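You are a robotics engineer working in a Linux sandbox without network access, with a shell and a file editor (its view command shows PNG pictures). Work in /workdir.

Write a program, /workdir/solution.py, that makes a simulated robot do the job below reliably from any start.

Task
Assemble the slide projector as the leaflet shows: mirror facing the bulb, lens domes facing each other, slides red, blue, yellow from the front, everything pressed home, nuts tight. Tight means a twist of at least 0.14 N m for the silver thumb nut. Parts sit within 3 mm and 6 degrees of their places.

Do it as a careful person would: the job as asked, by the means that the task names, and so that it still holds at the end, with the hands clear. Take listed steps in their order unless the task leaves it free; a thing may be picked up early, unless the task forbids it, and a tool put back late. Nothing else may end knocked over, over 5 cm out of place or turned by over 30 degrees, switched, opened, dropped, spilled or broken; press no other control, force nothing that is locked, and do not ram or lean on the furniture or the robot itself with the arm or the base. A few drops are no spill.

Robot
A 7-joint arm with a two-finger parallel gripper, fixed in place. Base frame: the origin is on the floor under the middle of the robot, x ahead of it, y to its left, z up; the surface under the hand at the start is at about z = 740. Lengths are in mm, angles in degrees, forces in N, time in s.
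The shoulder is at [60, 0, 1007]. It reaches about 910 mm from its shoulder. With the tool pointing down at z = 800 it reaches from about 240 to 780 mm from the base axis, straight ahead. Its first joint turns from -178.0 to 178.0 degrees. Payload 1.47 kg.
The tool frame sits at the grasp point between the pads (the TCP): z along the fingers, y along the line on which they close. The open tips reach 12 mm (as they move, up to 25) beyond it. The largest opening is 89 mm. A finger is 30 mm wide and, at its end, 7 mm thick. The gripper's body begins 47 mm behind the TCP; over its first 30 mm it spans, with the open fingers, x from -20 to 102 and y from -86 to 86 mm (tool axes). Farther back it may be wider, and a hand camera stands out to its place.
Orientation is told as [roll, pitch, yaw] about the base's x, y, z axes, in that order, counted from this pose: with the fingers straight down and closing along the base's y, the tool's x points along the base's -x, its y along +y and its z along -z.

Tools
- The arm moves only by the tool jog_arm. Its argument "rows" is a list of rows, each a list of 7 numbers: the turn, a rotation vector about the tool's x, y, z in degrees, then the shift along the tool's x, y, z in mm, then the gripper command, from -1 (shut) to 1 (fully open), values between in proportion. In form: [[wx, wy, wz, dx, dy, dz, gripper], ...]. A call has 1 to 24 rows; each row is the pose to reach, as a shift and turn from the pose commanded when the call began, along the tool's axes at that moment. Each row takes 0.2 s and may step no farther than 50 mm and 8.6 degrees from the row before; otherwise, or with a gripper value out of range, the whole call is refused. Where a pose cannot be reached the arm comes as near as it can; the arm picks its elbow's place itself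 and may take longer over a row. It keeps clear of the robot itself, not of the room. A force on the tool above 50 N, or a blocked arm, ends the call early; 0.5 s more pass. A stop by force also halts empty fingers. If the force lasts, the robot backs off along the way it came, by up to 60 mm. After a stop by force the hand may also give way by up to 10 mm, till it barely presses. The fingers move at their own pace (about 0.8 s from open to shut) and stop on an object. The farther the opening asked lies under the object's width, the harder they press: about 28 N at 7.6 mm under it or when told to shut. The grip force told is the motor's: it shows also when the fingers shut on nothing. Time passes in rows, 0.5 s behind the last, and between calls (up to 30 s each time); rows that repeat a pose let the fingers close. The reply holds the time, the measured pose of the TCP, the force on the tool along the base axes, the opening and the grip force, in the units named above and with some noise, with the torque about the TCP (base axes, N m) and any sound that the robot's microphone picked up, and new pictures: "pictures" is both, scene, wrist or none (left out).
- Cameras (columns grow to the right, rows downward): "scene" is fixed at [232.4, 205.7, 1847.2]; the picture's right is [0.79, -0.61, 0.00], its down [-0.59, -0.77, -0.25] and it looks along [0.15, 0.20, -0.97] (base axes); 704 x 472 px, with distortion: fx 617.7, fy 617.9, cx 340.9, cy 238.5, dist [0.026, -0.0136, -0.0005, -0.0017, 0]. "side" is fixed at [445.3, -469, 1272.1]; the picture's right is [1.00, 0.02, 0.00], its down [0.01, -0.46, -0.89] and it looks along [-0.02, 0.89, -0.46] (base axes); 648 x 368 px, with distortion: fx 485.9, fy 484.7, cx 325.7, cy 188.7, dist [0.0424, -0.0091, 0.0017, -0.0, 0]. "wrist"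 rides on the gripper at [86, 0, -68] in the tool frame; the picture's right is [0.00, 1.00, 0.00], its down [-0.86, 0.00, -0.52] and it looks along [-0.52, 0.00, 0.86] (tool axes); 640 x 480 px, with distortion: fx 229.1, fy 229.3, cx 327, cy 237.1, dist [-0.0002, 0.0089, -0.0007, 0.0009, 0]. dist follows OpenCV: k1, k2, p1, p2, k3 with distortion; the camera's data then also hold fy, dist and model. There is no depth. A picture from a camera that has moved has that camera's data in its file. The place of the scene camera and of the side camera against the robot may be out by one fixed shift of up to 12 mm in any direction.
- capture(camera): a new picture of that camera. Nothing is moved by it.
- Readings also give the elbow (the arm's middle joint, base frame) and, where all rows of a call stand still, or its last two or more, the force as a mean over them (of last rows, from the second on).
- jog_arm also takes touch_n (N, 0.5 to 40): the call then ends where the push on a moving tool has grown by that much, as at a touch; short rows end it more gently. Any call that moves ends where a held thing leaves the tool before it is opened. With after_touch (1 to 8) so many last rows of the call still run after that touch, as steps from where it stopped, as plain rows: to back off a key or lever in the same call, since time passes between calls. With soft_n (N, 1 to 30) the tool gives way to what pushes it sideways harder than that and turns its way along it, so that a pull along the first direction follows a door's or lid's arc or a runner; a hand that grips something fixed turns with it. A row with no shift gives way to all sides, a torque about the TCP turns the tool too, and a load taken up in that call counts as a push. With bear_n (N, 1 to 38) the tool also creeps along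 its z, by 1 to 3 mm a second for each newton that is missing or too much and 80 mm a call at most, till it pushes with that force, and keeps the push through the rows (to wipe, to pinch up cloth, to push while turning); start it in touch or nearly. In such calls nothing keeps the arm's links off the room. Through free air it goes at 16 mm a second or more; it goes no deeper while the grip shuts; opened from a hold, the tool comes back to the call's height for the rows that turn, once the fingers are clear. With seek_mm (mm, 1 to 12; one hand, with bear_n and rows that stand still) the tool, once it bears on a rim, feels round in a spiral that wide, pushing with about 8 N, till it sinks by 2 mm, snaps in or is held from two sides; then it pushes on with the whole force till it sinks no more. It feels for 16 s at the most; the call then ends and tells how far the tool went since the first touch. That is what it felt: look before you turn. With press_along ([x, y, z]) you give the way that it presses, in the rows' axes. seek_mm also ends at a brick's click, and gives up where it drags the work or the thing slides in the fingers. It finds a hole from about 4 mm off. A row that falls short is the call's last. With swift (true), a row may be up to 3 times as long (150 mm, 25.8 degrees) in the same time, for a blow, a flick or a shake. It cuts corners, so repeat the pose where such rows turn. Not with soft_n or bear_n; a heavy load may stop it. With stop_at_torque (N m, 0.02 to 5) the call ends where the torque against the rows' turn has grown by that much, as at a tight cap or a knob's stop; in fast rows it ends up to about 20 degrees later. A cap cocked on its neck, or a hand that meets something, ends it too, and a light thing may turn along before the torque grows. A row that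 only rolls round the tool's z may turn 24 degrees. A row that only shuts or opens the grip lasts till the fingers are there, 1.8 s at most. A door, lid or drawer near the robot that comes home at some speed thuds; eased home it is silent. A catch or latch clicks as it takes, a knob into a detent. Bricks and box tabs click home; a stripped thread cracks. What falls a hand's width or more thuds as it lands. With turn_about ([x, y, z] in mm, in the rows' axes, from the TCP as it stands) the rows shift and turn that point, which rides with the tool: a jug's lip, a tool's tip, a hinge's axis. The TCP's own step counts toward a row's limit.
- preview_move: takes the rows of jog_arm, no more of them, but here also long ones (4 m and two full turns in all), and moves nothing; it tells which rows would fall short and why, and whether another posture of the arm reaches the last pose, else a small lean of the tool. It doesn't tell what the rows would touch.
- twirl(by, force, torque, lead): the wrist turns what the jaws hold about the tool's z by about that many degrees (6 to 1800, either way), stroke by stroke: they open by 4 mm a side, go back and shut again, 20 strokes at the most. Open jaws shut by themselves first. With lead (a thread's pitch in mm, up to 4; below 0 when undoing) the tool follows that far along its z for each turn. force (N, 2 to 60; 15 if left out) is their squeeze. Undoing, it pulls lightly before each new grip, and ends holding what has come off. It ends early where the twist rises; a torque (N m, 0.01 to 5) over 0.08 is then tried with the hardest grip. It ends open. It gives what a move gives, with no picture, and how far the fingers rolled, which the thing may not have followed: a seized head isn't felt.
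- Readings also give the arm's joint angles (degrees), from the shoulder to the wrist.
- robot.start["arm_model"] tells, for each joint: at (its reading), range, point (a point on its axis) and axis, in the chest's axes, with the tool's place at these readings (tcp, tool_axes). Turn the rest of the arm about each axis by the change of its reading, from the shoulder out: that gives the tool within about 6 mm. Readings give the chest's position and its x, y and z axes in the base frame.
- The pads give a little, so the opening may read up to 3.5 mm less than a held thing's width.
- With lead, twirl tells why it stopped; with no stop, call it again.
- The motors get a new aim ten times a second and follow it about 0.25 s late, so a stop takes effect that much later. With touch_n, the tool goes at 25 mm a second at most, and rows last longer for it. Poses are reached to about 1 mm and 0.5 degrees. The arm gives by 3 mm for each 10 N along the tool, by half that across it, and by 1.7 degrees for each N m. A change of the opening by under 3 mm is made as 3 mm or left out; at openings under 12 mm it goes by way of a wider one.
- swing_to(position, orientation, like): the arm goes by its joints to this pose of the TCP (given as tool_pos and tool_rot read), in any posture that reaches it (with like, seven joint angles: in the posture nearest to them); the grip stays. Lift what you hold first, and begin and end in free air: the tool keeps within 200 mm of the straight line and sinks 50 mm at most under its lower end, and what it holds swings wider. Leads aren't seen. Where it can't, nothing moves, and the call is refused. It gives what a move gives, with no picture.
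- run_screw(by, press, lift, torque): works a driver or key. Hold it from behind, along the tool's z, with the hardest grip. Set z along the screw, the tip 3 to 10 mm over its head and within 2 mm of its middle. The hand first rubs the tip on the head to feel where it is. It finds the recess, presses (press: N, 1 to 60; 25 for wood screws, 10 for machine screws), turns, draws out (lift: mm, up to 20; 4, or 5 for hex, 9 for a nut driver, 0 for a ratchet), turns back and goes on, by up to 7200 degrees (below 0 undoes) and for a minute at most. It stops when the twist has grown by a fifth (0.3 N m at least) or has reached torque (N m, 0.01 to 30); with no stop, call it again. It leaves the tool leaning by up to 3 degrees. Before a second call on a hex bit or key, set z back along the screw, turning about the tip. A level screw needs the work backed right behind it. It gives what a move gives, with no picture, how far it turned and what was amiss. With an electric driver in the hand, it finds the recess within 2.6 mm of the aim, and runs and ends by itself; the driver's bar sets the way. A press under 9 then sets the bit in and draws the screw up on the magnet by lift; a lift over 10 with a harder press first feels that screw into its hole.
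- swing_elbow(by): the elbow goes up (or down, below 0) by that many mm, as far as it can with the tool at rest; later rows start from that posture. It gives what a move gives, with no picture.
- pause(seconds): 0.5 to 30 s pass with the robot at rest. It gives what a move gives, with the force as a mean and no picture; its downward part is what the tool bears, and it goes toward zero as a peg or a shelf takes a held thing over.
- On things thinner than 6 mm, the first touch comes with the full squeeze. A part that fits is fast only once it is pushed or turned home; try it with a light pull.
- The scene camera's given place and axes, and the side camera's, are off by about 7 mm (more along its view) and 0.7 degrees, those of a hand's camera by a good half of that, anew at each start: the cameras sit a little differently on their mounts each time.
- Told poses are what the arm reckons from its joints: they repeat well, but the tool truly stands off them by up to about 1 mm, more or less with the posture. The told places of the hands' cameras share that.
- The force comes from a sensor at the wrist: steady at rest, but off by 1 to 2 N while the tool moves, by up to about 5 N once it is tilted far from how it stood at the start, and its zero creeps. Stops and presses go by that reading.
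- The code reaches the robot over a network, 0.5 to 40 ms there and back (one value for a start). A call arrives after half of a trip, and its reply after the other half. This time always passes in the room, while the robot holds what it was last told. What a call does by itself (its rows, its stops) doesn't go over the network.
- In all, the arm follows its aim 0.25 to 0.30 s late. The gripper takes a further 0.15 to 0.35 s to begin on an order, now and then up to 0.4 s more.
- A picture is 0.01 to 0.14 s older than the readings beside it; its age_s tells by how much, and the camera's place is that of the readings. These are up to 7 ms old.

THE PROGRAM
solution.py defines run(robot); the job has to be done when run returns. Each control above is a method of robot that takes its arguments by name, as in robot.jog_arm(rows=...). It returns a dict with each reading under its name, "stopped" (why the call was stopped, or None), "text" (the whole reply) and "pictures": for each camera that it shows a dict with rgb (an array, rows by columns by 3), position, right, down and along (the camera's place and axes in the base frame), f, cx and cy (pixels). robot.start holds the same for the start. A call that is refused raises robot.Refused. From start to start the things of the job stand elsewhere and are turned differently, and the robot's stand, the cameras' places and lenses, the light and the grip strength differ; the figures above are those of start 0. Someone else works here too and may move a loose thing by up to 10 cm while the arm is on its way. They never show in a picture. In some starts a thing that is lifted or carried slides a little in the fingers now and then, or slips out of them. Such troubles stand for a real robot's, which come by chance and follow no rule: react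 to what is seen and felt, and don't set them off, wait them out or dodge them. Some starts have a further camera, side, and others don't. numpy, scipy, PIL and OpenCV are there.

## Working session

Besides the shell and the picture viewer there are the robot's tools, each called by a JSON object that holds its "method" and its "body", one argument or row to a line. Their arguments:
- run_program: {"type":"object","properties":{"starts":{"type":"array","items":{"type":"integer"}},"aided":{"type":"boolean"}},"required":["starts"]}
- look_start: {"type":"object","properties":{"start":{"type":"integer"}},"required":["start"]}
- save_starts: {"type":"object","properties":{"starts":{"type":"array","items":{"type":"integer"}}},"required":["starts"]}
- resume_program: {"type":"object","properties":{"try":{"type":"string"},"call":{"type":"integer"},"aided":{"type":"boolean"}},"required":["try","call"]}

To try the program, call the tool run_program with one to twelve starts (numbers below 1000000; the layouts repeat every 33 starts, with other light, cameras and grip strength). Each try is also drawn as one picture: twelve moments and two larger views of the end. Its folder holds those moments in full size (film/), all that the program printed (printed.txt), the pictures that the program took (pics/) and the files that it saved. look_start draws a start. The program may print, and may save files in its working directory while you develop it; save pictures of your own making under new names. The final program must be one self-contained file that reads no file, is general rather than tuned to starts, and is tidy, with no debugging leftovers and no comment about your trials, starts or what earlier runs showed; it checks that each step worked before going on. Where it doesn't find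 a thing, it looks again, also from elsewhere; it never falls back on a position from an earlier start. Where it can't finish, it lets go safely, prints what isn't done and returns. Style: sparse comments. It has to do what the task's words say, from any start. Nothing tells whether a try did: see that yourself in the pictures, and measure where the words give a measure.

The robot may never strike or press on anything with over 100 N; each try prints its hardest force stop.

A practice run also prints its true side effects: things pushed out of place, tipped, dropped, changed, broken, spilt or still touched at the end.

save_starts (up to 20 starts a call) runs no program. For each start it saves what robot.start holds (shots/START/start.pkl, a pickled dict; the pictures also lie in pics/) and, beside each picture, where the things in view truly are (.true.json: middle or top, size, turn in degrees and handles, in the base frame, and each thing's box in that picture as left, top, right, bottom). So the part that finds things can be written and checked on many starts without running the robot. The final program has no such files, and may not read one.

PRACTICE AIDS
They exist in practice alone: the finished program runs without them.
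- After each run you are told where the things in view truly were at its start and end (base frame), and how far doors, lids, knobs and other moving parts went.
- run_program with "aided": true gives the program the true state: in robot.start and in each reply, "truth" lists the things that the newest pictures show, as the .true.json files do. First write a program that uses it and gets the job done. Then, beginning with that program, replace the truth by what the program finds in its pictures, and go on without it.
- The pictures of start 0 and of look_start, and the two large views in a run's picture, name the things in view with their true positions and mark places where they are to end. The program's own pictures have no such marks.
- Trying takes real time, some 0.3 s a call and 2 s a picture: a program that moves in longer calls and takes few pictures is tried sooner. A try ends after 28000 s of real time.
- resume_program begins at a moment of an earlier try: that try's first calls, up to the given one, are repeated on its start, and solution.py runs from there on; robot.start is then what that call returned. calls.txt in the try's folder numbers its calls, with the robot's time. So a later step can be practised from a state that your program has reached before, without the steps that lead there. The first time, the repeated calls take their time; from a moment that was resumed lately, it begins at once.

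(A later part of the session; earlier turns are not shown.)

```bash
cd /workdir; cat src/e_arm.py src/f_plan.py src/g_steps.py
```

```text
# ---------------------------------------------------------------- the arm

DOWN = np.diag([-1.0, 1, -1])
FULL_OPENING = 88.8
MAX_STRETCH = 645


def reading_pose(reading):
    return pose(reading['tool_pos'], Rotation.from_euler('xyz', reading['tool_rot'], degrees=True).as_matrix() @ DOWN)


def between(A, B, share):
    turn = rotvec(B[:3, :3] @ A[:3, :3].T)
    return pose(A[:3, 3] + share * (B[:3, 3] - A[:3, 3]), rot(turn, share) @ A[:3, :3])


def line(A, B, step=40.0, turn=7.5):
    """Evenly spaced poses after A up to B."""
    n = max(norm(B[:3, 3] - A[:3, 3]) / step, norm(rotvec(B[:3, :3] @ A[:3, :3].T)) / turn)
    n = max(1, int(np.ceil(n)))
    return [between(A, B, k / n) for k in range(1, n + 1)]


class Kinematics:
    def __init__(self, start):
        model = start['arm_model']
        chest = pose(start['chest position'], np.array(start['chest axes']).T)
        self.zero, self.limits = np.array(model['at']), np.array(model['range'])
        self.points, self.axes = apply(chest, model['point']), unit(np.array(model['axis']) @ chest[:3, :3].T)
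        self.tool = chest @ pose(model['tcp'], orthonormal(np.array(model['tool_axes']).T))
        self.shoulder = self.points[1]

    def forward(self, q):
        """The tool's pose, and a point and the axis of each joint."""
        R, t = np.eye(3), np.zeros(3)
        points, axes = np.empty((7, 3)), np.empty((7, 3))
        for i, angle in enumerate(q - self.zero):
            points[i], axes[i] = R @ self.points[i] + t, R @ self.axes[i]
            R = R @ rot(self.axes[i], angle)
            t = points[i] - R @ self.points[i]
        return pose(t, R) @ self.tool, points, axes

    def bearing(self, point):
        return heading(point - self.shoulder)

    def stretch(self, T):
        """The least distance from shoulder to wrist with the tool at T."""
        rel = T[:3, 3] - 247 * T[:3, 2] - self.shoulder
        along = rel @ T[:3, 2]
        return np.hypot(along, np.sqrt(max(rel @ rel - along ** 2, 0)) - 76)

    def roll(self, T):
        """About the last joint's angle with the tool at T."""
        return wrap(self.bearing(T[:3, 3] - 247 * T[:3, 2]) - heading(aligning(T[:3, 2], -Z) @ T[:3, 0]))

    def solve(self, T, seed=None):
        """Joint angles for a tool pose, elbow up and clear of the limits, or None."""
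        if self.stretch(T) > MAX_STRETCH:
            return None
        if seed is None:
            seed = [self.bearing(T[:3, 3] - 247 * T[:3, 2]), 30, 0, 95, 0, 50, np.clip(self.roll(T), -160, 160)]
        q = np.array(seed, float)
        low, high = self.limits[:, 0] + 6, self.limits[:, 1] - 6
        low[3] = 28
        for i in range(40):
            now, points, axes = self.forward(q)
            turn = cv2.Rodrigues(T[:3, :3] @ now[:3, :3].T)[0][:, 0]
            error = np.r_[T[:3, 3] - now[:3, 3], 200 * turn]
            if norm(error) < 0.5 and i > 6:
                return q
            J = np.vstack([np.cross(axes, now[:3, 3] - points).T, 200 * axes.T])
            inverse = J.T @ np.linalg.inv(J @ J.T + 30 * np.eye(6))
            wish = -q * [0, 0, 0.4, 0, 0.1, 0, 0] * (i < 6)
            step = np.degrees(inverse @ error) + wish - inverse @ J @ wish
            q = np.clip(q + step * min(1, 25 / max(np.abs(step).max(), 1e-9)), low, high)
        return None


class Arm:
    def __init__(self, robot):
        self.robot, self.reading = robot, robot.start
        self.kin = Kinematics(robot.start)
        self.opening = FULL_OPENING

    @property
    def T(self):
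        return reading_pose(self.reading)

    @property
    def joints(self):
        return np.array(self.reading['joint angles'])

    @property
    def width(self):
        return self.reading['grip_width']

    @property
    def force(self):
        return np.array(self.reading['contact_force'])

    def call(self, name, **arguments):
        self.reading = getattr(self.robot, name)(**arguments)
        return self.reading['stopped']

    def follow(self, path, **options):
        """Runs through closely spaced tool poses. Returns why it was stopped, if it was."""
        path = list(path)
        while path:
            here, rows, last = self.T, [], np.zeros(6)
            grip = float(np.clip(2 * self.opening / FULL_OPENING - 1, -1, 1))
            while path and len(rows) < 24 and norm(last[:3]) < 120:
                rel = inv(here) @ path[0]
                step = np.r_[rotvec(rel[:3, :3]), rel[:3, 3]] - last
                excess = max(norm(step[:3]) / 8.4, norm(step[3:]) / 49)
                last = last + step / (1 if excess <= 1 else np.ceil(excess))
                rows.append([*map(float, last), grip])
                if excess <= 1:
                    path.pop(0)
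            stopped = self.call('jog_arm', rows=rows, **options)
            if stopped:
                return stopped
        return None

    def move(self, T, step=40.0, **options):
        return self.follow(line(self.T, T, step), **options)

    def grip(self, opening):
        self.opening = opening
        return self.follow([self.T])

    def swing(self, T, like):
        angles = Rotation.from_matrix(T[:3, :3] @ DOWN).as_euler('xyz', degrees=True)
        return self.call('swing_to', position=T[:3, 3].tolist(), orientation=angles.tolist(), like=like.tolist())


# ---------------------------------------------------------------- grips and clearance

# Ways to pinch each part: closing direction, width, the point between the pads, and a handicap.
PINCHES = {
    'bulb': [(Y, 23.4, (0, 0, 42), 0), (Y, 23.4, (0, 0, 34), 0.3)],
    'knob': [(Y, 27.5, (0, 0, 13), 0)],
    'mirror': [(Y, 55.8, (0, 0, 50), 0), (X, 7.8, (0, 0, 54), 1)],
    'lens': [(Y, 55.8, (0, 0, 50), 0), (X, 7.8, (0, 0, 54), 2)],
    'filter': [(Y, 55.8, (0, 0, 50), 0), (X, 7.8, (0, 0, 54), 1)],
    'house': [(Y, 76.5, (-3, 0, 62), 0)] + [(Y, 76.5, (x, 0, 62), 2.5) for x in (-30, 25)]
             + [(rot(Z, a) @ X, 34, (-28, 0, 89), 3 + abs(a) / 30) for a in (-45, -30, -15, 0, 15, 30, 45)],
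    'cowl': [(Y, 41, (0, 0, 12), 0)],
    'barrel': [(Z, 68, (0, 0, 0), 0), (Y, 50.5, (0, 0, 22), 0.3)],
    'strap': [(X, 22, (0, 0, 7), 0)],
    'nut': [(Y, 21.6, (0, 0, 10), 0)],
    'carrier': [(Y, 73.6, (0, 0, 34), 0), (X, 9.9, (0, 29, 36), 1.5), (X, 9.9, (0, -29, 36), 1.5)],
    'slide': [(X, 3, (0, 0, 44), 0), (Y, 49.8, (0, 0, 42), 2)],
}
TWO_WAY = ('filter', 'strap', 'carrier') + SLIDES


class Hold:
    """A grip on a part: the tool's pose in the part's frame."""

    def __init__(self, T, width, cost):
        self.T, self.width, self.cost = T, width, cost


@lru_cache(None)
def holds(name):
    """All grips that give the pads enough to bear on, best first."""
    shape, found = shape_of(name), []
    pad = np.mgrid[-14:15:2, :1, -37:0:2].reshape(3, -1).T
    for closing, width, point, handicap in PINCHES[name.rstrip(' 12').split()[-1]]:
        top = X if closing is Z else Z
        signs = (1,) if name in ROUND and closing is not Z else (1, -1)
        leans = (0,) if closing is Z else range(-135, 136, 15)
        for sign, lean, bite, aside in itertools.product(signs, leans, (-3, 0, 3, 6, 9, 13), (0, 8)):
            if aside and not 0 < abs(lean) < 75:
                continue
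            y, z = sign * closing, rot(closing, lean) @ -top
            T = pose(point + z * (bite - tip_length(width)) + aside * unit(top - z * (z @ top)),
                     np.c_[np.cross(y, z), y, z])
            depth = np.array([shape.depths(apply(T, pad + (0, s * width / 2, tip_length(width)))).min(1)
                              for s in (-1, 1)])
            touching = (depth < 0.8).all(0)
            if touching.sum() >= 6 and depth.min() > -0.8:
                if hand_shape(round(width + 8)).depths(apply(inv(T), shape.skin[::3])).min() > 1.5:
                    found.append(Hold(T, width, handicap + aside / 16 + 4 / norm(pad[touching].std(0))))
    return sorted(found, key=lambda hold: hold.cost)


def likenesses(name, T):
    """The poses in which a part looks the same as at T."""
    angles = range(0, 360, 15) if name in ROUND else (0, 180) if name in TWO_WAY else (0,)
    return [T @ pose(R=rot(Z, a)) for a in angles]


class Space:
    """The room that the known bodies leave to the hand."""

    def __init__(self, world, kin, *without):
        self.world, self.kin = world, kin
        points = np.concatenate([apply(b.T, b.shape.skin) for b in world.without(*without)] + [np.zeros((1, 3))])
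        self.points = np.float32(points[points[:, 2] > TABLE_Z + 10.5])

    def gap(self, shape, T, limit=12):
        """The distance from a shape at T to the nearest body, up to the limit."""
        near = self.points[self.points[:, 2] > apply(T, shape.corners)[:, 2].min() - limit]
        local = (near - np.float32(T[:3, 3])) @ np.float32(T[:3, :3])
        local = local[(np.abs(local - shape.middle) < shape.size / 2 + limit).all(1)]
        return shape.depths(local).min(initial=limit)

    def height(self, T, width):
        """How far the hand is over the table and the boards."""
        hand = hand_shape(round(width))
        corners = apply(T, (hand.centre[:, None] + CUBE * hand.half[:, None]).reshape(-1, 3))
        return (corners[:, 2] - self.world.ground(corners)).min()

    def strain(self, T, rise=0):
        """A quick measure of how awkward a tool pose is for the arm."""
        stretch = max(self.kin.stretch(T), self.kin.stretch(shifted(T, rise * Z)))
        tilt = angle_between(T[:3, 2], -Z)
        if stretch > MAX_STRETCH or tilt > 80:
            return np.inf
        return (tilt / 25) ** 2 + (max(0, stretch - 610) / 25) ** 2 + (self.kin.roll(T) / 150) ** 6

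    def rate(self, T, width, rise, gaps):
        """The cost of coming down to T with open fingers, and the best opening for it."""
        if self.height(T, width) < 1.4:
            return np.inf, None
        best = (np.inf, None)
        for gap in gaps:
            opening = min(width + 2 * gap, FULL_OPENING)
            room = gap
            for up, w in ((0, opening), (0, width), (12, opening), (25, opening), (45, opening)):
                if room > 1.2:
                    room = min(room, self.gap(hand_shape(round(w)), shifted(T, up * Z), gap))
            if room > 1.2 and 4 / room < best[0]:
                best = (4 / room, opening)
            if room >= gap:
                break
        if best[1] and any(self.kin.solve(shifted(T, up * Z)) is None for up in (0, rise)):
            return np.inf, None
        return best

    def best(self, hold, poses, rise, gaps, bound=np.inf):
        """The cheapest of a part's poses for a grip: cost, that pose and the opening."""
        best = (bound, None, None)
        for strain, i in sorted((self.strain(T @ hold.T, rise), i) for i, T in enumerate(poses)):
            if strain + 4 / gaps[0] >= best[0]:
                break
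            cost, opening = self.rate(poses[i] @ hold.T, hold.width, rise, gaps)
            if strain + cost < best[0]:
                best = (strain + cost, poses[i], opening)
        return best


PICK_GAPS, PLACE_GAPS = (10, 6, 3.5), (4,)


class Plan:
    def __init__(self, cost, hold, source, opening, target):
        self.cost, self.hold, self.source, self.opening, self.target = cost, hold, source, opening, target


def plan_move(space, name, source, targets, rise, grips=None):
    """The best grip for taking a part from its source to one of the target poses, or None."""
    sources = likenesses(name, source) if name in ROUND else [source]
    ranked = [(hold.cost + min(space.strain(T @ hold.T, 50) for T in sources),
               min(space.strain(T @ hold.T, rise) for T in targets), hold) for hold in grips or holds(name)]
    best = None
    for first, second, hold in sorted(ranked, key=lambda r: r[0] + r[1]):
        bound = best.cost if best else 40
        if first + second + 1.4 >= bound:
            break
        pick, at, opening = space.best(hold, sources, 50, PICK_GAPS, bound - hold.cost - second - 1)
        if opening:
            place, to, _ = space.best(hold, targets, rise, PLACE_GAPS, bound - hold.cost - pick)
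            if to is not None:
                best = Plan(hold.cost + pick + place, hold, at, opening, to)
    return best


def route(space, start, joints, goal, width, load=None):
    """Tool poses from start to goal, over a height at which hand and load stay clear, or None."""
    kin, shapes = space.kin, [(hand_shape(round(width)), np.eye(4))] + ([load] if load else [])

    def raised(T, z):
        up = shifted(T, Z * max(0, z - T[2, 3]))
        for _ in range(30):
            if kin.stretch(up) < max(MAX_STRETCH - 12, kin.stretch(T)) + 0.5:
                break
            up = shifted(up, 4 * unit((kin.shoulder - up[:3, 3]) * (1, 1, 0)))
        return up

    def room(T):
        return min(space.gap(shape, T @ at, 15) for shape, at in shapes)

    ends = min(room(start), room(goal), 15)
    for z in (0, 880, 920, 960, 1000, 1050):
        first, last = raised(start, z), raised(goal, z)
        a, b = kin.solve(first, joints), kin.solve(last)
        if a is None or b is None:
            continue
        if norm(rotvec(last[:3, :3] @ first[:3, :3].T)) < 30 and norm((last - first)[:3, 3]) < 150 and abs(a - b)[6] < 90:
            middle = line(first, last, 15, 4)
        else:
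            middle = [kin.forward(q)[0] for q in np.linspace(a, b, int(np.abs(b - a).max() / 1.5) + 2)[1:-1]] + [last]
        lowest = min(start[2, 3], goal[2, 3]) - 25
        if all(T[2, 3] > lowest and room(T) >= (ends - 1 if z == 0 else 15) for T in middle[::2]):
            return line(start, first) * (first is not start) + thinned(first, middle) + line(last, goal)
    return None


def thinned(start, poses):
    kept = [start]
    for T, following in zip(poses, poses[1:]):
        step = untwist(inv(kept[-1]) @ following)
        if norm(step[:3]) > 46 or norm(step[3:]) > 8:
            kept.append(T)
    return kept[1:] + poses[-1:]


def viewpoint(space, point, distance, roll, width=FULL_OPENING):
    """A clear tool pose from which the hand camera sees a point, the camera `roll` round from the far side."""
    outward = rot(Z, space.kin.bearing(point))
    for farther, tilt in itertools.product((0, 40, 90), (0, 12, 24, 36, 48)):
        R = outward @ rot(Y, -tilt) @ rot(Z, 180 + roll) @ DOWN
        T = pose(point - R @ (30, 0, distance + farther), R)
        if (space.kin.stretch(T) < MAX_STRETCH - 10 and space.gap(hand_shape(round(width)), T, 25) >= 25
                and space.kin.solve(T) is not None):
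            return T
    return None


# ---------------------------------------------------------------- the leaflet's steps

class Step:
    """Where a part belongs on its host, and how far it runs in from where it first meets it."""

    def __init__(self, name, host, place, R, run, push):
        self.name, self.host, self.seat, self.run, self.push = name, host, pose(place, R), run, push


STEPS = [
    Step('bulb', 'bed', (SOCKET_X, 0, 27.5), UPRIGHT, 11.5, 15),
    Step('knob', 'bed', (PIN_X, PIN_Y, 23.5), UPRIGHT, 11.2, 15),
    Step('mirror', 'bed', (MIRROR_X, 0, 23), UPRIGHT, 29, 6),
    Step('lens 1', 'bed', (REAR_LENS_X, 0, 23), UPRIGHT, 29, 6),
    Step('lens 2', 'bed', (FRONT_LENS_X, 0, 23), HALF_TURN, 29, 6),
    Step('filter', 'bed', (FILTER_X, 0, 23), UPRIGHT, 29, 6),
    Step('house', 'bed', (-76, 0, 18), UPRIGHT, 68, 6),
    Step('cowl', 'house', (-28, 0, 82), UPRIGHT, 13, 15),
    Step('barrel', 'bed', (102, 0, 57), LYING, 20, 6),
    Step('strap', 'bed', (STUD_X, 0, 77.4), UPRIGHT, 18.5, 6),
    Step('nut 1', 'bed', (STUD_X, STUD_Y, 85.4), UPRIGHT, 10.5, 4),
    Step('nut 2', 'bed', (STUD_X, -STUD_Y, 85.4), UPRIGHT, 10.5, 4),
    Step('carrier', 'bed', (GATE_X, 0, 18), UPRIGHT, 13, 6),
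    Step('red slide', 'carrier', (0, -SLIDE_PITCH, 17), UPRIGHT, 26, 6),
    Step('blue slide', 'carrier', (0, 0, 17), UPRIGHT, 26, 6),
    Step('yellow slide', 'carrier', (0, SLIDE_PITCH, 17), UPRIGHT, 26, 6),
]
```

```bash
cd /workdir; cat src/h_job.py dev/base.py dev/build.py dev/dbg.py dev/off.py dev/off.sh dev/plantest.py; cat /tmp/v.py | head -80; ls runs start0 start0/pics; ls shots | wc -l
```

```text
# ---------------------------------------------------------------- the job

class Trouble(Exception):
    pass


LOOSE_PARTS = ('house', 'barrel', 'carrier', 'cowl', 'bulb', 'knob', 'nut 1', 'nut 2')
IN_HAND = (1.5, 0.25, 1.0, 0.5, 3, 0.5)
STILL = (8, 8, 0.3, 0.8, 0.8, 6)


class Job:
    def __init__(self, robot):
        self.arm, self.world, self.camera = Arm(robot), World(), Camera()
        self.kin = self.arm.kin

    def space(self, *without):
        return Space(self.world, self.kin, *without)

    def look(self):
        arm = self.arm
        arm.follow([arm.T], pictures='wrist')
        return View(arm.reading['pictures']['wrist'], self.camera, arm.T, arm.width)

    def travel(self, goal, held=None, grip=None):
        arm = self.arm
        load = held and (shape_of(held), grip)
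        path = route(self.space(held), arm.T, arm.joints, goal, max(arm.width, arm.opening), load)
        if path is None:
            raise Trouble('no clear way')
        stopped = arm.follow(path)
        if stopped:
            raise Trouble(stopped)
        log('travel', len(path), untwist(inv(goal) @ arm.T), arm.joints.round())

    def look_at(self, point, distance, rolls):
        views = []
        for roll in rolls:
            T = viewpoint(self.space(), point, distance, roll)
            if T is not None:
                self.travel(T)
                views.append(self.look())
        return views

    def survey(self):
        world, kin = self.world, self.kin
        scene = View(self.arm.robot.start['pictures']['scene'], Camera())
        points = table_points(scene)
        middle = kin.bearing(np.median(points[norm(points[:, :2], axis=1) < 900], 0))
        self.arm.move(pose(np.r_[self.arm.T[:2, 3], 1000], self.arm.T[:3, :3]))
        views = []
        for turn in (-32, 0, 32):
            outward = rot(Z, middle + turn)
            self.travel(pose(kin.shoulder + outward @ (510, 0, 0), outward @ rot(Y, -35) @ HALF_TURN @ DOWN))
            views.append(self.look())
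        world.table = cv2.convexHull(np.float32(np.concatenate([table_points(v) for v in views])[:, :2]))[:, 0]
        world.put(world.find_leaflet(world.evidence(views)))
        world.find_boards(views)
        world.put(world.find_bed(world.evidence(views)))
        world.put(world.search('house', world.evidence(views), [UPRIGHT]))
        places = sorted(world.boards + [world['bed']], key=lambda body: -kin.bearing(body.middle))
        for roll, bodies in ((-80, places), (80, places[::-1])):
            for body in bodies:
                views += self.look_at(body.middle * (1, 1, 0) + Z * (TABLE_Z + 20), 170, [roll])
        fit(world.without('leaflet'), views, world.without(), (8, 6, 4, 3), calibrate=True)
        world.find_racked(world.evidence(views[3:]))
        fit(world.without('leaflet'), views, world.without(), calibrate=True)
        for name in LOOSE_PARTS[1:]:
            world.put(world.search(name, world.evidence(views, name), ATTITUDES.get(name, [UPRIGHT])))
        fit(world.without('leaflet'), views, world.without(), (2, 1.5), calibrate=True)
        log('camera', untwist(self.camera.offset), {b.name: round(agreement(b, views, world.without()), 2) for b in world.without()})
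        keep('survey', views, world)

    def relocate(self, name, view, play=STILL):
        body = self.world.judge([Body(name, self.world[name].T, play)], self.world.evidence([view], name), (8, 5, 3, 2, 1.5, 1.5))
        log('relocate', name, body.change, np.array(body.scores))
        keep(name, [view], self.world)
        self.world.put(body)

    def plan(self, step):
        targets = likenesses(step.name, self.world[step.host].T @ step.seat)
        plan = plan_move(self.space(step.name), step.name, self.world[step.name].T, targets, step.run + 12)
        if plan is None:
            raise Trouble('no grip')
        return plan

    def pick(self, name, plan):
        arm, world = self.arm, self.world
        on_part = inv(world[name].T) @ plan.source @ plan.hold.T
        arm.opening = plan.opening
        self.travel(shifted(world[name].T @ on_part, 50 * Z))
        self.relocate(name, self.look())
        grasp = world[name].T @ on_part
        arm.move(shifted(grasp, 30 * Z))
        stopped = arm.move(grasp, touch_n=8)
        log('down', stopped, untwist(inv(grasp) @ arm.T), arm.force)
        arm.grip(0)
        log('grip', plan.hold.width, arm.width, arm.reading['finger_force'], arm.force, untwist(inv(grasp) @ arm.T))
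        if stopped or not -4 < arm.width - plan.hold.width < 2:
            arm.grip(plan.opening)
            arm.move(shifted(arm.T, 50 * Z))
            raise Trouble('missed')
        stopped = arm.move(shifted(arm.T, 50 * Z), step=15)
        log('lift', stopped, arm.width, arm.force)
        return inv(plan.hold.T)

    def aim(self, step, local, grip):
        """Measures the part in the hand and its host in one picture; returns the grip and the tool's goal."""
        view = self.look()
        held = Body(step.name, view.tool @ grip, IN_HAND, view.tool)
        host = Body(step.host, self.world[step.host].T)
        fit([held, host], [view], self.world.without(step.name), (6, 4, 3, 2, 1.5, 1.5))
        self.world.put(host)
        self.world.put(held)
        log('aim', held.change, host.change, round(agreement(held, [view], self.world.without()), 2), round(agreement(host, [view], self.world.without()), 2))
        keep(step.name + ' aim', [view], self.world)
        grip = inv(view.tool) @ held.T
        return grip, host.T @ local @ inv(grip)

    def install(self, step):
        arm, world = self.arm, self.world
        plan = self.plan(step)
        log('==', step.name, round(plan.cost, 1), plan.hold.width, plan.opening, [round(angle_between((T @ plan.hold.T)[:3, 2], -Z)) for T in (plan.source, plan.target)])
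        local = inv(world[step.host].T) @ plan.target
        grip = self.pick(step.name, plan)
        self.travel(shifted(plan.target, (step.run + 12) * Z) @ inv(grip), step.name, grip)
        grip, goal = self.aim(step, local, grip)
        arm.move(shifted(goal, (step.run + 4) * Z))
        arm.move(shifted(goal, (step.run + 4) * Z))
        stopped = arm.move(shifted(goal, -4 * Z), step=3, touch_n=4)
        log('touch', stopped, arm.T[:3, 3] - goal[:3, 3], arm.force)
        for force in (step.push / 2, step.push, step.push * 1.6):
            stopped = arm.follow([arm.T] * 5, bear_n=force, press_along=(arm.T[:3, :3].T @ -Z).tolist())
            log('bear', force, stopped, arm.T[:3, 3] - goal[:3, 3], arm.force)
        if step.name.startswith('nut'):
            arm.call('twirl', by=1800, torque=0.2, lead=1.0)
            log(arm.reading['text'][:400], arm.T[:3, 3] - goal[:3, 3])
        arm.grip(min(plan.hold.width + 2 * PLACE_GAPS[0], FULL_OPENING))
        arm.move(shifted(arm.T, 50 * Z))
        world.put(Body(step.name, world[step.host].T @ local))
        self.relocate(step.name, self.look(), (3, 3, 3, 2, 2, 2))


def run(robot):
    job = Job(robot)
    job.survey()
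    for step in STEPS:
        try:
            job.install(step)
        except Trouble as trouble:
            print(step.name, trouble)
import sys,pickle,json,os,glob,time
sys.path.insert(0,'/workdir/dev')
exec(compile(''.join(open(f).read() for f in sorted(glob.glob('/workdir/src/*.py'))),'/tmp/all.py','exec'))
open('/tmp/all.py','w').write(''.join(open(f).read() for f in sorted(glob.glob('/workdir/src/*.py'))))
from PIL import Image
from mont import mont
from tr import truth
np.set_printoptions(precision=2,suppress=True,linewidth=170)
def load(st,run='009'):
    cam=Camera(); return [View(x['pic'],cam,x['T'],x['w']) for x in pickle.load(open(f'/workdir/runs/{run}_start{st}/shots.pkl','rb'))]
NAMES={'bed':'bed','mirror':'mirror','lens':'condenser','filter':'filter','house':'house','carrier':'carrier','red slide':'red glass','blue slide':'blue glass','yellow slide':'yellow glass','barrel':'barrel','strap':'strap','bulb':'bulb','cowl':'cowl','knob':'knob','nut':'nut'}
def err(b,st):
    k=NAMES.get(b.name.rstrip(' 12'))
    if not k: return np.r_[b.middle,heading(b.T[:3,0])].round(0)
    t=min((x for x in truth(st) if k in x['name']),key=lambda x:norm(b.middle-x['centre']))
    ax=b.T[:3,2] if k=='barrel' else b.T[:3,0]
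    return np.r_[b.middle-t['centre'],wrap(heading(ax)-t['yaw']),angle_between(b.T[:3,2],Z),t['tilt']].round(1)
def overlay(v,B,s=2,names=None,box=None):
    im=cv2.resize(v.rgb,None,fx=s,fy=s,interpolation=cv2.INTER_CUBIC); im=(255*(im/255)**0.8).astype('u1'); allu=[]
    for b in B:
        if names and b.name not in names: continue
        o=Outline(b,v,B)
        if not len(o.points): continue
        uv,_=o.locate(); allu.append(uv)
        for u in (uv+.5)*s-.5: cv2.circle(im,tuple(np.int32(np.round(u*16))),12,(255,0,255),-1,cv2.LINE_AA,4)
    if box:
        c=np.concatenate(allu) if allu else np.array([[320,240]]); c=(c.min(0)+c.max(0))/2*s
        return Image.fromarray(im).crop((int(c[0]-box[0]/2),int(c[1]-box[1]/2),int(c[0]+box[0]/2),int(c[1]+box[1]/2)))
    return Image.fromarray(im)
def kept(path):
    d=pickle.load(open(glob.glob('/workdir/runs/'+path)[0],'rb')); cam=Camera(); cam.offset=d['offset']; W=World(); W.table=d['table']
    for n,T in d['bodies'].items(): W.put(Body(n,T))
    return [View(x['pic'],cam,x['T'],x['w']) for x in d['views']],W
import sys,glob
files=sorted(glob.glob('/workdir/src/*.py'))
s=''.join(open(f).read() for f in files)
for extra in sys.argv[1:]: s+='\n\n'+open(extra).read()
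open('/workdir/solution.py','w').write(s.rstrip()+'\n')
import pickle, time
np.set_printoptions(precision=2, suppress=True, linewidth=200, legacy='1.25')
KEPT = []
def log(*a):
    print(*a)
def keep(tag, views, world):
    d = dict(tag=tag, table=world.table, offset=views[0].camera.offset, bodies={b.name: b.T for b in world.without()},
             views=[dict(pic=v.picture, T=v.tool, w=v.width) for v in views])
    KEPT.append(0)
    pickle.dump(d, open(f'k{len(KEPT):03d}_{tag.replace(" ", "_")}.pkl', 'wb'))
exec(open('/workdir/dev/base.py').read())
for st in map(int,sys.argv[1:]):
    V=load(st); W=World(); t=time.time()
    W.table=cv2.convexHull(np.float32(np.concatenate([table_points(v) for v in V[1:4]])[:,:2]))[:,0]
    W.put(W.find_leaflet(W.evidence(V)))
    W.find_boards(V); ev=W.evidence(V)
    W.put(W.find_bed(ev))
    fit(W.without('leaflet'),V,W.without(),(6,4,3,2),True)
    W.find_racked(ev)
    fit(W.without('leaflet'),V,W.without(),(4,3,2,1.5),True)
    t1=time.time()
    for n in ('house','barrel','carrier','cowl','bulb','knob','nut 1','nut 2'):
        W.put(W.search(n,W.evidence(V,n),ATTITUDES.get(n,[UPRIGHT])))
    o=[f'{st} t={t1-t:.0f}+{time.time()-t1:.0f} {untwist(V[0].camera.offset)}']
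    for b in W.without():
        e=err(b,st); a=agreement(b,V,W.without())
        bad=a<0.45 or (len(e)>4 and norm(e[:3])>(3.5 if 'lens' in b.name else 2.5) and b.name!='nut 2')
        if bad and (a>0 or len(e)==4): o.append(f"   {b.name} a={a:.2f} {np.array(getattr(b,'scores',[0]))[0]:.1f} {e}")
    print('\n'.join(o),flush=True)
    pickle.dump(({b.name:b.T for b in W.without()},W.table,V[0].camera.offset),open(f'/tmp/w{st}.pkl','wb'))
    mont([overlay(v,W.without(),1) for v in V[1:4]],f'/tmp/o{st}.png',3)
cd /workdir; export OMP_NUM_THREADS=1 OPENBLAS_NUM_THREADS=1; (python3 dev/off.py 21 13 35 9 20 > /tmp/1.txt 2>&1 &  python3 dev/off.py 6 11 19 26 30 > /tmp/2.txt 2>&1; wait); cat /tmp/1.txt /tmp/2.txt
exec(open('/workdir/dev/base.py').read())
def true_world(st):
    W=World(); W.table=np.array([[-300,-300],[1200,-300],[1200,1200],[-300,1200.]]); T=truth(st)
    def get(k): return [x for x in T if k in x['name']]
    def U(x,z): return pose((*x['centre'][:2],z),rot(Z,x['yaw']))
    W.put(Body('bed',U(get('bed')[0],740)))
    ob=U(get('filter')[0],740)@pose((-55,85,0)); W.put(Body('optics board',ob))
    sb=U(get('red glass')[0],740)@pose((60,90,0)); W.put(Body('slides board',sb))
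    for n,r in zip(('lens 1','mirror','lens 2','filter'),PLATE_RACKS): W.put(Body(n,ob@pose(r)))
    for n,r in zip(('yellow slide','red slide','blue slide'),SLIDE_RACKS): W.put(Body(n,sb@pose(r)))
    W.put(Body('strap',sb@pose(STRAP_RACK))); W.put(Body('nut 2',sb@pose((98,-95,9))))
    for n in ('house','barrel','carrier','cowl','bulb','knob','nut 1'):
        x=get(NAMES[n.rstrip(' 1')])[0]; R=rot(Z,x['yaw'])
        if n=='barrel' or (n=='bulb' and x['tilt']>45): R=R@LYING
        b=Body(n,pose(np.array(x['centre'])-R@shape_of(n).middle,R))
        if n not in('barrel','bulb') and x['tilt']>2:
            b=min(W.leanings(W.resting(n,R,b.middle)),key=lambda c:abs(angle_between(c.T[:3,2],Z)-x['tilt']))
        W.put(b)
    return W
if __name__=='__main__':
  for st in map(int,sys.argv[1:]):
    W=true_world(st); kin=Kinematics(pickle.load(open(f'/workdir/shots/{st}/start.pkl','rb'))); o=[]; t=time.time()
    for s in STEPS:
        sp=Space(W,kin,s.name); tg=W[s.host].T@s.seat
        p=plan_move(sp,s.name,W[s.name].T,likenesses(s.name,tg),s.run+12)
        if p is None: o.append(s.name.upper()+' NONE')
        else:
            a,b=(angle_between((T@p.hold.T)[:3,2],-Z) for T in (p.source,p.target))
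            if p.cost>4.5: o.append(f'{s.name} c{p.cost:.1f} w{p.hold.width:.0f} t{a:.0f}/{b:.0f}')
        W.put(Body(s.name,tg))
    print(st,f'{time.time()-t:.0f}s',', '.join(o),flush=True)
exec(open('/workdir/dev/base.py').read())
from scipy.optimize import minimize
V,W=kept('010_start16/k001*'); W.put(Body('bulb',W['optics board'].T@pose((102,-85,11)))); fit(W.without('leaflet','house'),V,W.without(),(2,1.5),True)
def dims(name,make,x0,groups):
    x=np.array(x0,float)
    for it in range(6):
        S=make(*x); D=[make(*(x+0.01*e)) for e in np.eye(len(x))]; H=np.eye(len(x))*0.3; g=np.zeros(len(x)); A=[]
        for Vs,Wd,play,frame in groups:
            b=Body(name,Wd[name].T,play,frame,S); fit([b],Vs,Wd.without(name),(3,2)); Wd.put(b); A.append(agreement(b,Vs,Wd.without()))
            Js=[];ms=[];ws=[]
            for v in Vs:
                o=Outline(b,v,Wd.without())
                if len(o.points)<4: continue
                n,m,w=o.measure(2); J=o.slopes(n)[:,6:12]; gb=J[:,:3]@b.frame[:3,:3].T@b.T[:3,:3]
                xi=(o.points-S.centre[o.owner])/S.half[o.owner]
                Jd=np.array([(((d.centre-S.centre)[o.owner]+(d.half-S.half)[o.owner]*xi)*100*gb).sum(1) for d in D]).T
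                Js.append(np.c_[Jd,J]); ms.append(m); ws.append(w/(1+m*m))
            J=np.concatenate(Js); m=np.concatenate(ms); w=np.concatenate(ws); k=len(x)
            F=J.T@(J*w[:,None])+np.diag(np.r_[np.zeros(k),b.play**-2]); f=J.T@(w*m); f[k:]-=b.change*b.play**-2
            K=F[:k,k:]@np.linalg.inv(F[k:,k:]); H+=F[:k,:k]-K@F[k:,:k]; g+=f[:k]-K@f[k:]
        x+=np.linalg.solve(H,g)
    print(name,x,np.array(A))
V2,W2=kept('010_start16/k002*'); W.put(W.resting('knob',UPRIGHT,W['knob'].middle)); W2.put(W['knob'])
dims('knob',lambda r,h:Shape([rod('cream',r,(0,h))],1.5),(13.6,18),[(V,W,FLAT,None),(V2,W2,FLAT,None)])
dims('bulb',lambda r,a,b,c:Shape([rod('brass',6,(0,11.5)),rod('brass',9,(11.5,a)),rod('cream',r,(a,b)),rod('blue',r+.05,(b,c)),rod('blue',7,(c,57),edges=False)],1.5),(11.6,17.5,48,53),[(V,W,FLAT,None)])
V3,W3=kept('010_start16/k027*'); W.put(W.resting('nut 1',UPRIGHT,W['nut 1'].middle)); W3.put(W['nut 1'])
dims('nut 1',lambda r,h,q:Shape([rod('steel',r,(0,h)),rod('hole',q,(h,h+.05))],1.2),(10.6,12,3.2),[(V,W,FLAT,None),(V3,W3,FLAT,None)])
V4,W4=kept('010_start16/k023*'); V5,W5=kept('010_start16/k024*')
dims('barrel',lambda r1,r2,r3,a,b,l:Shape([rod('steel',r1,(-l,a)),rod('black',r2,(a,b)),rod('black',r3,(b,l))],2),(23.4,20.7,25.1,-22.4,6.3,34),[(V,W,LOOSE,None),(V4,W4,STILL,None),(V5,W5,IN_HAND,V5[0].tool)])
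ims=[]
V6,W6=kept('010_start16/k025*'); ims.append(overlay(V6[0],W6.without(),3,['barrel'],(500,400)))
ims.append(overlay(V4[0],W4.without(),3,['barrel'],(500,400)))
V6,W6=kept('010_start16/k017*'); ims.append(overlay(V6[0],W6.without(),1.2,['house'],(500,400)))
V6,W6=kept('010_start16/k034*'); ims.append(overlay(V6[0],W6.without(),1.2,['carrier'],(500,400)))
V6,W6=kept('010_start16/k037*'); ims.append(overlay(V6[0],W6.without(),2,['carrier','red slide'],(500,400)))
V6,W6=kept('010_start16/k012*'); ims.append(overlay(V6[0],W6.without(),2,['lens 2'],(500,400)))
mont(ims,'/tmp/m.png',3)
runs:
003_start0
004_start0
005_start0
006_start0
007_start0
008_start2
008_start21
009_start11
009_start13
009_start19
009_start20
009_start21
009_start26
009_start30
009_start35
009_start6
009_start9
010_start16
011_start16

start0:
pics

start0/pics:
000_scene.json
000_scene.png
000_side.json
000_side.png
000_wrist.json
000_wrist.png
40
```

```bash
cd /workdir; ls runs/010_start16 runs/010_start16/film runs/011_start16; cat runs/010_start16/printed.txt | cut -c1-220 | grep -v '^travel' | head -190; cat dev/tr.py dev/mont.py
```

```text
runs/010_start16:
calls.txt
film
film.png
k001_survey.pkl
k002_knob.pkl
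k003_knob_aim.pkl
k004_knob.pkl
k005_mirror.pkl
k006_mirror_aim.pkl
k007_mirror.pkl
k008_lens_1.pkl
k009_lens_1_aim.pkl
k010_lens_1.pkl
k011_lens_2.pkl
k012_lens_2_aim.pkl
k013_lens_2.pkl
k014_filter.pkl
k015_filter_aim.pkl
k016_filter.pkl
k017_house.pkl
k018_house_aim.pkl
k019_house.pkl
k020_cowl.pkl
k021_cowl_aim.pkl
k022_cowl.pkl
k023_barrel.pkl
k024_barrel_aim.pkl
k025_barrel.pkl
k026_strap.pkl
k027_nut_1.pkl
k028_nut_1_aim.pkl
k029_nut_1.pkl
k030_nut_2.pkl
k031_nut_2_aim.pkl
k032_nut_2.pkl
k033_carrier.pkl
k034_carrier_aim.pkl
k035_carrier.pkl
k036_red_slide.pkl
k037_red_slide_aim.pkl
k038_red_slide.pkl
k039_blue_slide.pkl
k040_blue_slide_aim.pkl
k041_blue_slide.pkl
k042_yellow_slide.pkl
k043_yellow_slide_aim.pkl
k044_yellow_slide.pkl
pics
printed.txt
solution.py

runs/010_start16/film:
00_0s.png
01_32s.png
02_90s.png
03_108s.png
04_136s.png
05_168s.png
06_209s.png
07_250s.png
08_308s.png
09_365s.png
10_551s.png
11_644s.png

runs/011_start16:
calls.txt
film
film.png
pics
printed.txt
solution.py
camera [-0.97 -1.48 -6.82  0.02  0.3   0.18] {'leaflet': 0.15, 'optics board': 0.53, 'slides board': 0.59, 'bed': 0.47, 'house': 0.53, 'mirror': 0.69, 'lens 1': 0.63, 'lens 2': 0.52, 'filter': 0.57, 'red slide': 0.62, 'b
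bulb no grip
== knob 2.3 27.5 47.5 [4, 0]
relocate knob [-1.66  0.43 -0.    0.06 -0.08 -0.34] [1.3 0.3]
down None [-0.59 -0.15  0.44 -0.05 -0.    0.23] [-0.2 -0.2  0.5]
grip 27.5 28.4 27.9 [0.  0.  0.2] [-0.67 -0.44  0.66 -0.05 -0.01  0.13]
lift None 28.4 [-0.1  0.1  0. ]
aim [ 0.28  0.01  0.34 -0.03  1.49  0.  ] [ 0.09 -0.46 -0.03  0.    0.01 -0.02] 0.28 0.53
touch stopped in row 4: the force on the tool changed by as much as was asked; the commanded pose now lies on the row's line, as far along as the tool got [0.41 0.13 9.67] [ 0.2 -0.5 -0.1]
bear 7.5 None [0.51 0.23 9.47] [-2.5 -2.4  7.6]
bear 15 None [0.91 1.03 8.57] [-3.6 -1.6 13.4]
bear 24.0 None [0.81 1.73 5.87] [-7.9 -2.9 24.5]
relocate knob [-0.12 -1.27 -0.39  1.89 -0.47  0.  ] [0.91 0.57]
== mirror 1.9 55.8 75.8 [1, 0]
relocate mirror [ 0.05 -0.4  -0.14 -0.6  -0.34  0.53] [2.03 0.68]
down None [-0.41 -1.03  0.84 -0.02  0.07 -0.09] [-0.2  0.1  0.1]
grip 55.8 55.9 28.1 [-0.2  0.3  0.3] [-0.46 -0.81  0.64 -0.12  0.07 -0.09]
lift None 55.9 [ 0.1  0.3 -0.2]
aim [ 0.13 -0.04  0.14  0.04 -0.23  0.1 ] [-0.34  0.85  0.04 -0.01 -0.01  0.02] 0.65 0.42
touch stopped in row 4: the force on the tool changed by as much as was asked; the commanded pose now lies on the row's line, as far along as the tool got [-0.17  0.86 27.98] [ 0.1 -0.2  1. ]
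bear 3.0 None [-0.07  0.96 27.98] [-0.1 -0.4  3. ]
bear 6 None [ 0.03  1.16 27.98] [-0.4 -1.7  4.8]
bear 9.600000000000001 None [ 0.53  1.16 27.88] [-0.9 -1.3  7.8]
relocate mirror [ 1.25 -1.04  1.73  0.03  0.19 -0.43] [-0.29  0.51]
== lens 1 1.9 55.8 75.8 [0, 0]
relocate lens 1 [ 0.08 -0.13 -0.07 -0.21 -0.05 -0.25] [2.15 0.65]
down None [-1.14 -0.48  1.43  0.01  0.01  0.29] [ 0.1 -0.3  0.7]
grip 55.8 55.9 27.7 [ 0.1 -0.8  3. ] [-0.61 -0.19  0.03  0.11 -0.29  0.28]
lift None 55.9 [ 0.2 -0.1 -0.6]
aim [-0.43 -0.03  0.12  0.23  0.18 -0.17] [ 0.31 -0.27  0.01  0.    0.    0.09] 0.65 0.29
touch stopped in row 5: the force on the tool changed by as much as was asked; the commanded pose now lies on the row's line, as far along as the tool got [ 1.07 -0.15 26.32] [ 0.4 -0.7 -0.8]
bear 3.0 None [ 0.67 -0.15 22.82] [ 1.6 -1.8  0.1]
bear 6 None [ 0.97  0.15 16.42] [ 1.6 -2.3  0.5]
bear 9.600000000000001 None [0.87 0.05 5.32] [ 1.  -3.4  1. ]
relocate lens 1 [ 0.82 -0.67  2.04 -0.66 -0.78 -0.22] [0.14 0.63]
== lens 2 2.0 55.8 75.8 [1, 0]
relocate lens 2 [-0.23 -0.47 -0.08 -0.07  0.22  0.21] [2.22 0.65]
down None [-0.38 -0.82  0.87  0.3  -0.01  0.15] [-0.1 -0.1  0.3]
grip 55.8 55.9 27.4 [0.  0.3 0.2] [-0.96 -0.88  0.37  0.3  -0.01 -0.05]
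lift None 55.9 [ 0.   0.4 -0.4]
aim [ 0.37  0.05  0.22 -0.09  0.15  0.  ] [-0.14 -0.14 -0.02  0.    0.01 -0.09] 0.65 0.49
touch stopped in row 13: the force on the tool changed by as much as was asked; the commanded pose now lies on the row's line, as far along as the tool got [-0.26  0.19  2.38] [-0.7  0.6  0.4]
bear 3.0 None [-0.26  0.29  2.38] [-0.2  0.7  2.4]
bear 6 None [0.04 0.49 2.38] [-0.9  0.7  4.7]
bear 9.600000000000001 None [0.14 0.69 2.38] [-3.5 -2.3  9.5]
relocate lens 2 [-0.35  0.5   2.15 -0.06 -0.1  -0.09] [0.5  0.69]
== filter 2.0 55.8 75.8 [0, 0]
relocate filter [-0.12 -0.35 -0.1   0.02 -0.01  0.  ] [2.2  0.63]
down None [-0.44 -0.08  0.53 -0.41  0.03 -0.05] [ 0.1 -0.1  0.4]
grip 55.8 55.9 28.1 [0.2 0.  0.6] [-0.64  0.02  0.53 -0.41  0.03  0.15]
lift None 55.9 [ 0.  -0.1 -0.2]
aim [-0.01 -0.02 -0.14  0.1   0.11  0.01] [ 0.17 -0.05 -0.01  0.01  0.    0.07] 0.59 0.35
touch stopped in row 13: the force on the tool changed by as much as was asked; the commanded pose now lies on the row's line, as far along as the tool got [-0.02 -0.31  2.52] [0.9 0.4 0.8]
bear 3.0 None [-0.02 -0.31  2.52] [ 1.8 -1.2  4.5]
bear 6 None [-0.02 -0.31  2.42] [ 1.8 -1.1  4.2]
bear 9.600000000000001 None [-0.02 -0.21  2.42] [ 1.  -2.3  8.3]
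relocate filter [ 0.21 -0.31  2.19 -0.59 -0.71 -0.08] [0.65 0.75]
== house 3.8 76.5 88.8 [13, 15]
relocate house [ 0.37 -0.14 -0.15  0.14  0.03  0.  ] [0.23 0.67]
down None [ 0.24 -0.57  0.53  0.08 -0.17  0.11] [ 0.  -0.5  0.4]
grip 76.5 76.8 27.7 [-0.5 -0.5  0.4] [ 0.22  0.29  0.03 -0.04 -0.16  0.2 ]
lift None 76.8 [-0.2 -0.1 -2.7]
aim [-0.33 -0.07  0.23  0.08  0.01 -0.18] [ 0.36  0.82 -0.    0.01  0.   -0.36] 0.86 0.56
touch stopped in row 2: the force on the tool changed by as much as was asked; the commanded pose now lies on the row's line, as far along as the tool got [-0.22 -0.33  1.82] [-0.4 -0.6 -2.5]
bear 3.0 None [-0.32  0.17  1.82] [-2.3 -2.   0. ]
bear 6 None [-0.52  0.07  1.72] [-1.3 -2.2  2. ]
bear 9.600000000000001 None [-0.52  0.07  1.62] [-2.8 -4.4  5.9]
relocate house [-0.58  0.07  1.72  0.04  0.02  0.36] [-0.39  0.62]
== cowl 2.3 41 61 [1, 0]
relocate cowl [-0.12 -0.33 -0.1   0.06  0.24  0.06] [1.97 0.78]
down None [ 0.6  -0.48  0.06 -0.31  0.55 -0.08] [0.2 0.  0.3]
grip 41 41.1 28.0 [0.1 0.3 0.6] [ 0.69 -0.19 -0.03 -0.11  0.44  0.31]
lift None 41.1 [ 0.   0.  -0.2]
aim [-0.23 -0.06  0.3   0.19 -0.51  0.  ] [-0.05  0.26  0.06 -0.01  0.02 -0.03] 0.72 0.46
touch None [-0.61  0.11 -3.55] [-0.1  0.2  0.3]
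bear 7.5 None [-0.31  1.01 -5.45] [-1.1 -2.1  6.8]
bear 15 None [-0.21  1.31 -5.75] [-1.2 -4.3 13.4]
bear 24.0 None [-0.31  2.01 -7.65] [-3.2 -7.5 24.1]
relocate cowl [ 0.29  1.15 -5.59 -0.32 -0.2   0.  ] [0.68 0.62]
== barrel 1.7 68 88 [3, 0]
relocate barrel [ 0.24 -0.4   0.    0.08 -0.16 -0.18] [0.97 0.38]
down None [-0.08 -0.68 -0.53  0.01 -0.41  0.33] [0.  0.3 0.3]
grip 68 68.0 27.5 [0.3 0.3 0.3] [-0.17 -0.73 -0.33  0.01 -0.41  0.33]
lift None 68.0 [-0.2 -0.2 -1.5]
aim [ 0.28 -0.04  0.57  0.16  0.12 -0.1 ] [-0.16 -0.86 -0.01 -0.    0.01  0.46] 0.36 0.46
touch stopped in row 10: the force on the tool changed by as much as was asked; the commanded pose now lies on the row's line, as far along as the tool got [-0.44  0.13 -1.64] [-0.2 -0.5  0.3]
bear 3.0 None [-0.44  0.13 -1.64] [-0.3  0.   0.5]
bear 6 None [-0.34  0.13 -1.64] [-1.7 -2.   4.8]
bear 9.600000000000001 None [-0.34  0.13 -1.74] [-2.7 -2.5  7. ]
relocate barrel [-0.39 -0.29 -1.23  0.12  0.13 -0.27] [-0.05  0.62]
== strap 2.2 22 42 [0, 0]
relocate strap [ 0.12 -0.68 -0.02 -0.02  0.02  0.11] [2.09 0.65]
down None [-0.05 -0.18  0.83 -0.17  0.12  0.02] [0.  0.1 0.2]
grip 22 0.0 21.8 [-1.1  1.4  2.9] [ 0.74 -0.81 -0.47 -0.07  0.12 -0.08]
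strap missed
== nut 1 2.9 21.6 41.6 [3, 0]
relocate nut 1 [-0.37 -0.04 -0.02 -0.08 -0.07  0.06] [0.81 0.65]
down None [-0.09  0.26  0.34  0.11  0.18 -0.32] [0.  0.1 0. ]
grip 21.6 21.9 27.9 [-0.2 -0.1  0.1] [ 0.1   0.15  0.13  0.11  0.18 -0.32]
lift None 21.9 [ 0.1  0.  -0.5]
aim [-0.73 -0.06 -0.3   0.06 -0.1   0.  ] [-0.46 -0.44  0.   -0.01 -0.   -0.07] 0.56 0.48
touch stopped in row 4: the force on the tool changed by as much as was asked; the commanded pose now lies on the row's line, as far along as the tool got [0.05 0.23 9.82] [-0.6 -0.1  0.1]
bear 2.0 None [0.05 0.23 9.72] [-1.1 -0.5  2.4]
bear 4 None [-0.45 -0.17  7.82] [-0.2  0.   0.1]
bear 6.4 None [-0.65 -0.47  5.52] [-2.5 -2.3  6.3]
t: 435.1
tool_pos: [405.3, 315.8, 857.5]
tool_rot: [0.5, 0.2, 66.2]
contact_force: [-0.3, 0.0, -0.1]
mean force: [-0.1, 0.01, 0.22]
wrist_torque: [-0.01, -0.05, 0.01]
grip_width: 32.8
finger_force: 0.1
joint angles: [38.0, 8.4, 4.4, 126.0, -0.4, 46.0, 156.4]
elbow: [131.9, 61.1, 1289.0]
chest position: [0.1, 0.0, 1007.0]
chest axes: [[1.0, 0.0, 0.0], [0.0, 1.0, 0.0], [0.0, 0.0, 1.0]]
fingers rolle [ 0.15 -0.17  3.52]
relocate nut 1 [ 0.83  1.54  1.4   0.68 -0.45  0.  ] [0.38 0.56]
== nut 2 2.8 21.6 41.6 [1, 0]
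relocate nut 2 [-0.61 -0.08  0.   -0.03  0.1  -0.02] [0.79 0.57]
down None [-0.3  -0.4   0.74 -0.06 -0.01  0.01] [0.1 0.  0.4]
grip 21.6 21.9 27.9 [-0.1 -0.1  0.4] [-0.3  -0.4   0.64 -0.06 -0.01  0.01]
lift None 21.9 [-0.1  0.  -0.2]
aim [ 0.37  0.02 -0.03 -0.04 -1.46 -0.  ] [ 0.2   0.6  -0.01  0.01  0.   -0.1 ] 0.51 0.51
touch stopped in row 4: the force on the tool changed by as much as was asked; the commanded pose now lies on the row's line, as far along as the tool got [ 0.03 -0.43  8.97] [-0.4 -0.6 -0.2]
bear 2.0 None [-0.17 -0.63  5.37] [-1.5 -2.2 -0.6]
bear 4 None [-0.17 -0.63  5.37] [-3.6 -4.   3.8]
bear 6.4 None [-0.07 -0.63  5.37] [-4.5 -4.6  6. ]
t: 523.2
tool_pos: [353.2, 262.3, 856.0]
tool_rot: [-1.1, -1.1, 66.5]
contact_force: [-0.4, 0.1, -0.2]
mean force: [-0.17, 0.13, -0.09]
wrist_torque: [-0.02, -0.07, 0.0]
grip_width: 34.0
finger_force: 0.1
joint angles: [11.9, -6.3, 30.2, 143.5, 4.0, 40.5, 152.5]
elbow: [66.9, 28.1, 1303.1]
chest position: [0.1, 0.0, 1007.0]
chest axes: [[1.0, 0.0, 0.0], [0.0, 1.0, 0.0], [0.0, 0.0, 1.0]]
fingers ro [-0.07  0.07  1.77]
relocate nut 2 [ 0.94  0.85  2.03  0.39 -0.46 -0.  ] [-0.35  0.58]
== carrier 2.0 73.6 88.8 [0, 0]
relocate carrier [ 0.04 -0.09  0.09 -0.16  0.04  0.04] [0.59 0.49]
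down None [-0.23  0.9   0.79 -0.21  0.25  0.04] [-0.2 -0.1 -0.2]
grip 73.6 73.6 27.6 [ 0.  -0.1  0.1] [-0.34  0.71  0.49 -0.21  0.25  0.04]
lift None 73.6 [-0.2  0.2 -0.6]
aim [ 0.01  0.05 -0.24  0.06  0.19 -0.14] [-0.96 -0.66  0.    0.   -0.    0.89] 0.53 0.47
touch stopped in row 8: the force on the tool changed by as much as was asked; the commanded pose now lies on the row's line, as far along as the tool got [ 0.7  -0.03  1.82] [ 0.3  0.1 -0.2]
bear 3.0 None [ 0.7  -0.03  1.82] [ 2.5 -0.1  2.2]
bear 6 None [ 0.7  -0.03  1.82] [ 2.2 -0.2  4.1]
bear 9.600000000000001 None [0.8  0.07 1.82] [ 0.6 -2.1  8.3]
relocate carrier [ 0.66  0.1   1.95  0.1   0.15 -0.19] [-1.4   0.66]
== red slide 1.8 3 23 [0, 0]
relocate red slide [-0.08 -0.25  0.01 -0.21 -0.19 -0.57] [0.87 0.78]
down None [ 0.59 -0.76  0.17  0.08 -0.15 -0.11] [-0.2  0.3 -0.1]
grip 3 2.7 25.2 [-0.2 -0.3 -0.1] [ 1.23  0.02  0.26 -0.22  0.25 -0.11]
lift None 2.7 [ 0.4 -0.1 -0.5]
aim [-0.62 -0.06 -0.11  0.13 -1.95 -0.09] [-0.61  0.53  0.01  0.   -0.   -0.52] 0.86 0.51
touch stopped in row 12: the force on the tool changed by as much as was asked; the commanded pose now lies on the row's line, as far along as the tool got [0.49 0.19 0.92] [-0.3 -0.2  0.5]
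bear 3.0 None [0.69 0.49 0.72] [ 0.  -0.6  4. ]
bear 6 None [0.59 0.69 0.62] [-0.7 -1.5  6.6]
bear 9.600000000000001 None [0.79 0.79 0.42] [-1.4 -1.4 10.3]
relocate red slide [ 0.46  0.59  0.54 -0.06  0.06  0.08] [-0.39  0.84]
== blue slide 1.8 3 23 [0, 0]
relocate blue slide [-0.15 -0.21  0.01  0.3   0.32 -0.24] [0.49 0.75]
down None [-0.02  0.58 -0.28 -0.17  0.25  0.09] [ 0.   0.  -0.3]
grip 3 2.7 25.2 [ 0.   0.2 -0.3] [-0.09  0.51 -0.28 -0.17  0.25  0.09]
lift None 2.7 [ 0.1  0.1 -0.1]
aim [-0.18 -0.12 -0.03  0.24 -0.6  -0.12] [ 0.79  0.45  0.01 -0.   -0.01  0.21] 0.88 0.52
touch stopped in row 12: the force on the tool changed by as much as was asked; the commanded pose now lies on the row's line, as far along as the tool got [-0.23  0.41  0.41] [ 0.1 -0.1  0.6]
bear 3.0 None [-0.13  0.61  0.31] [-0.6 -0.7  2.7]
bear 6 None [-0.13  0.71  0.21] [-1.4 -1.7  5.4]
bear 9.600000000000001 None [-0.13  0.81  0.21] [-2.3 -2.6  8.3]
relocate blue slide [ 0.03  0.41  0.08  0.05 -0.09 -0.22] [-0.66  0.8 ]
== yellow slide 1.8 3 23 [0, 0]
relocate yellow slide [-0.4  -0.5   0.01  0.11  0.13  0.05] [1.13 0.71]
down None [-0.49  0.08  0.11  0.01  0.06  0.17] [ 0.4 -0.1 -0.1]
grip 3 2.7 24.9 [0.5 0.1 0.1] [-0.56  0.15  0.11  0.01  0.06  0.17]
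lift None 2.7 [-0.2  0.1 -0.3]
aim [ 0.04 -0.03 -0.01  0.1  -0.11 -0.  ] [-0.25 -0.28 -0.   -0.   -0.01 -0.05] 0.87 0.58
touch stopped in row 12: the force on the tool changed by as much as was asked; the commanded pose now lies on the row's line, as far along as the tool got [0.21 0.2  0.26] [ 0.  -0.5  0.7]
bear 3.0 None [0.31 0.3  0.26] [ 0.  -0.5  0.3]
bear 6 None [0.31 0.2  0.16] [-2.5 -3.1  6.6]
bear 9.600000000000001 None [0.21 0.2  0.06] [-3.8 -4.7 10. ]
relocate yellow slide [ 0.16  0.53  0.24 -0.1   0.08 -0.51] [-0.03  0.8 ]
import json,glob
def truth(i):
    out={}
    for c in ['scene','side','wrist']:
        try: t=json.load(open(f'/workdir/shots/{i}/pics/000_{c}.true.json'))
        except Exception: continue
        for x in t['things']:
            out.setdefault((x['name'],tuple(x['centre'])),x)
    return list(out.values())
import sys
from PIL import Image, ImageDraw
def mont(files,out,cols=2,labels=None,scale=1):
    ims=[Image.open(f).convert('RGB') if isinstance(f,str) else f for f in files]
    if scale!=1: ims=[i.resize((int(i.width*scale),int(i.height*scale)),Image.LANCZOS) for i in ims]
    w=max(i.width for i in ims);h=max(i.height for i in ims)
    rows=(len(ims)+cols-1)//cols
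    M=Image.new('RGB',(w*cols,h*rows))
    for k,i in enumerate(ims):
        M.paste(i,((k%cols)*w,(k//cols)*h))
        ImageDraw.Draw(M).text(((k%cols)*w+3,(k//cols)*h+3),str(labels[k]) if labels else str(k),fill=(255,255,0))
    M.save(out)
```

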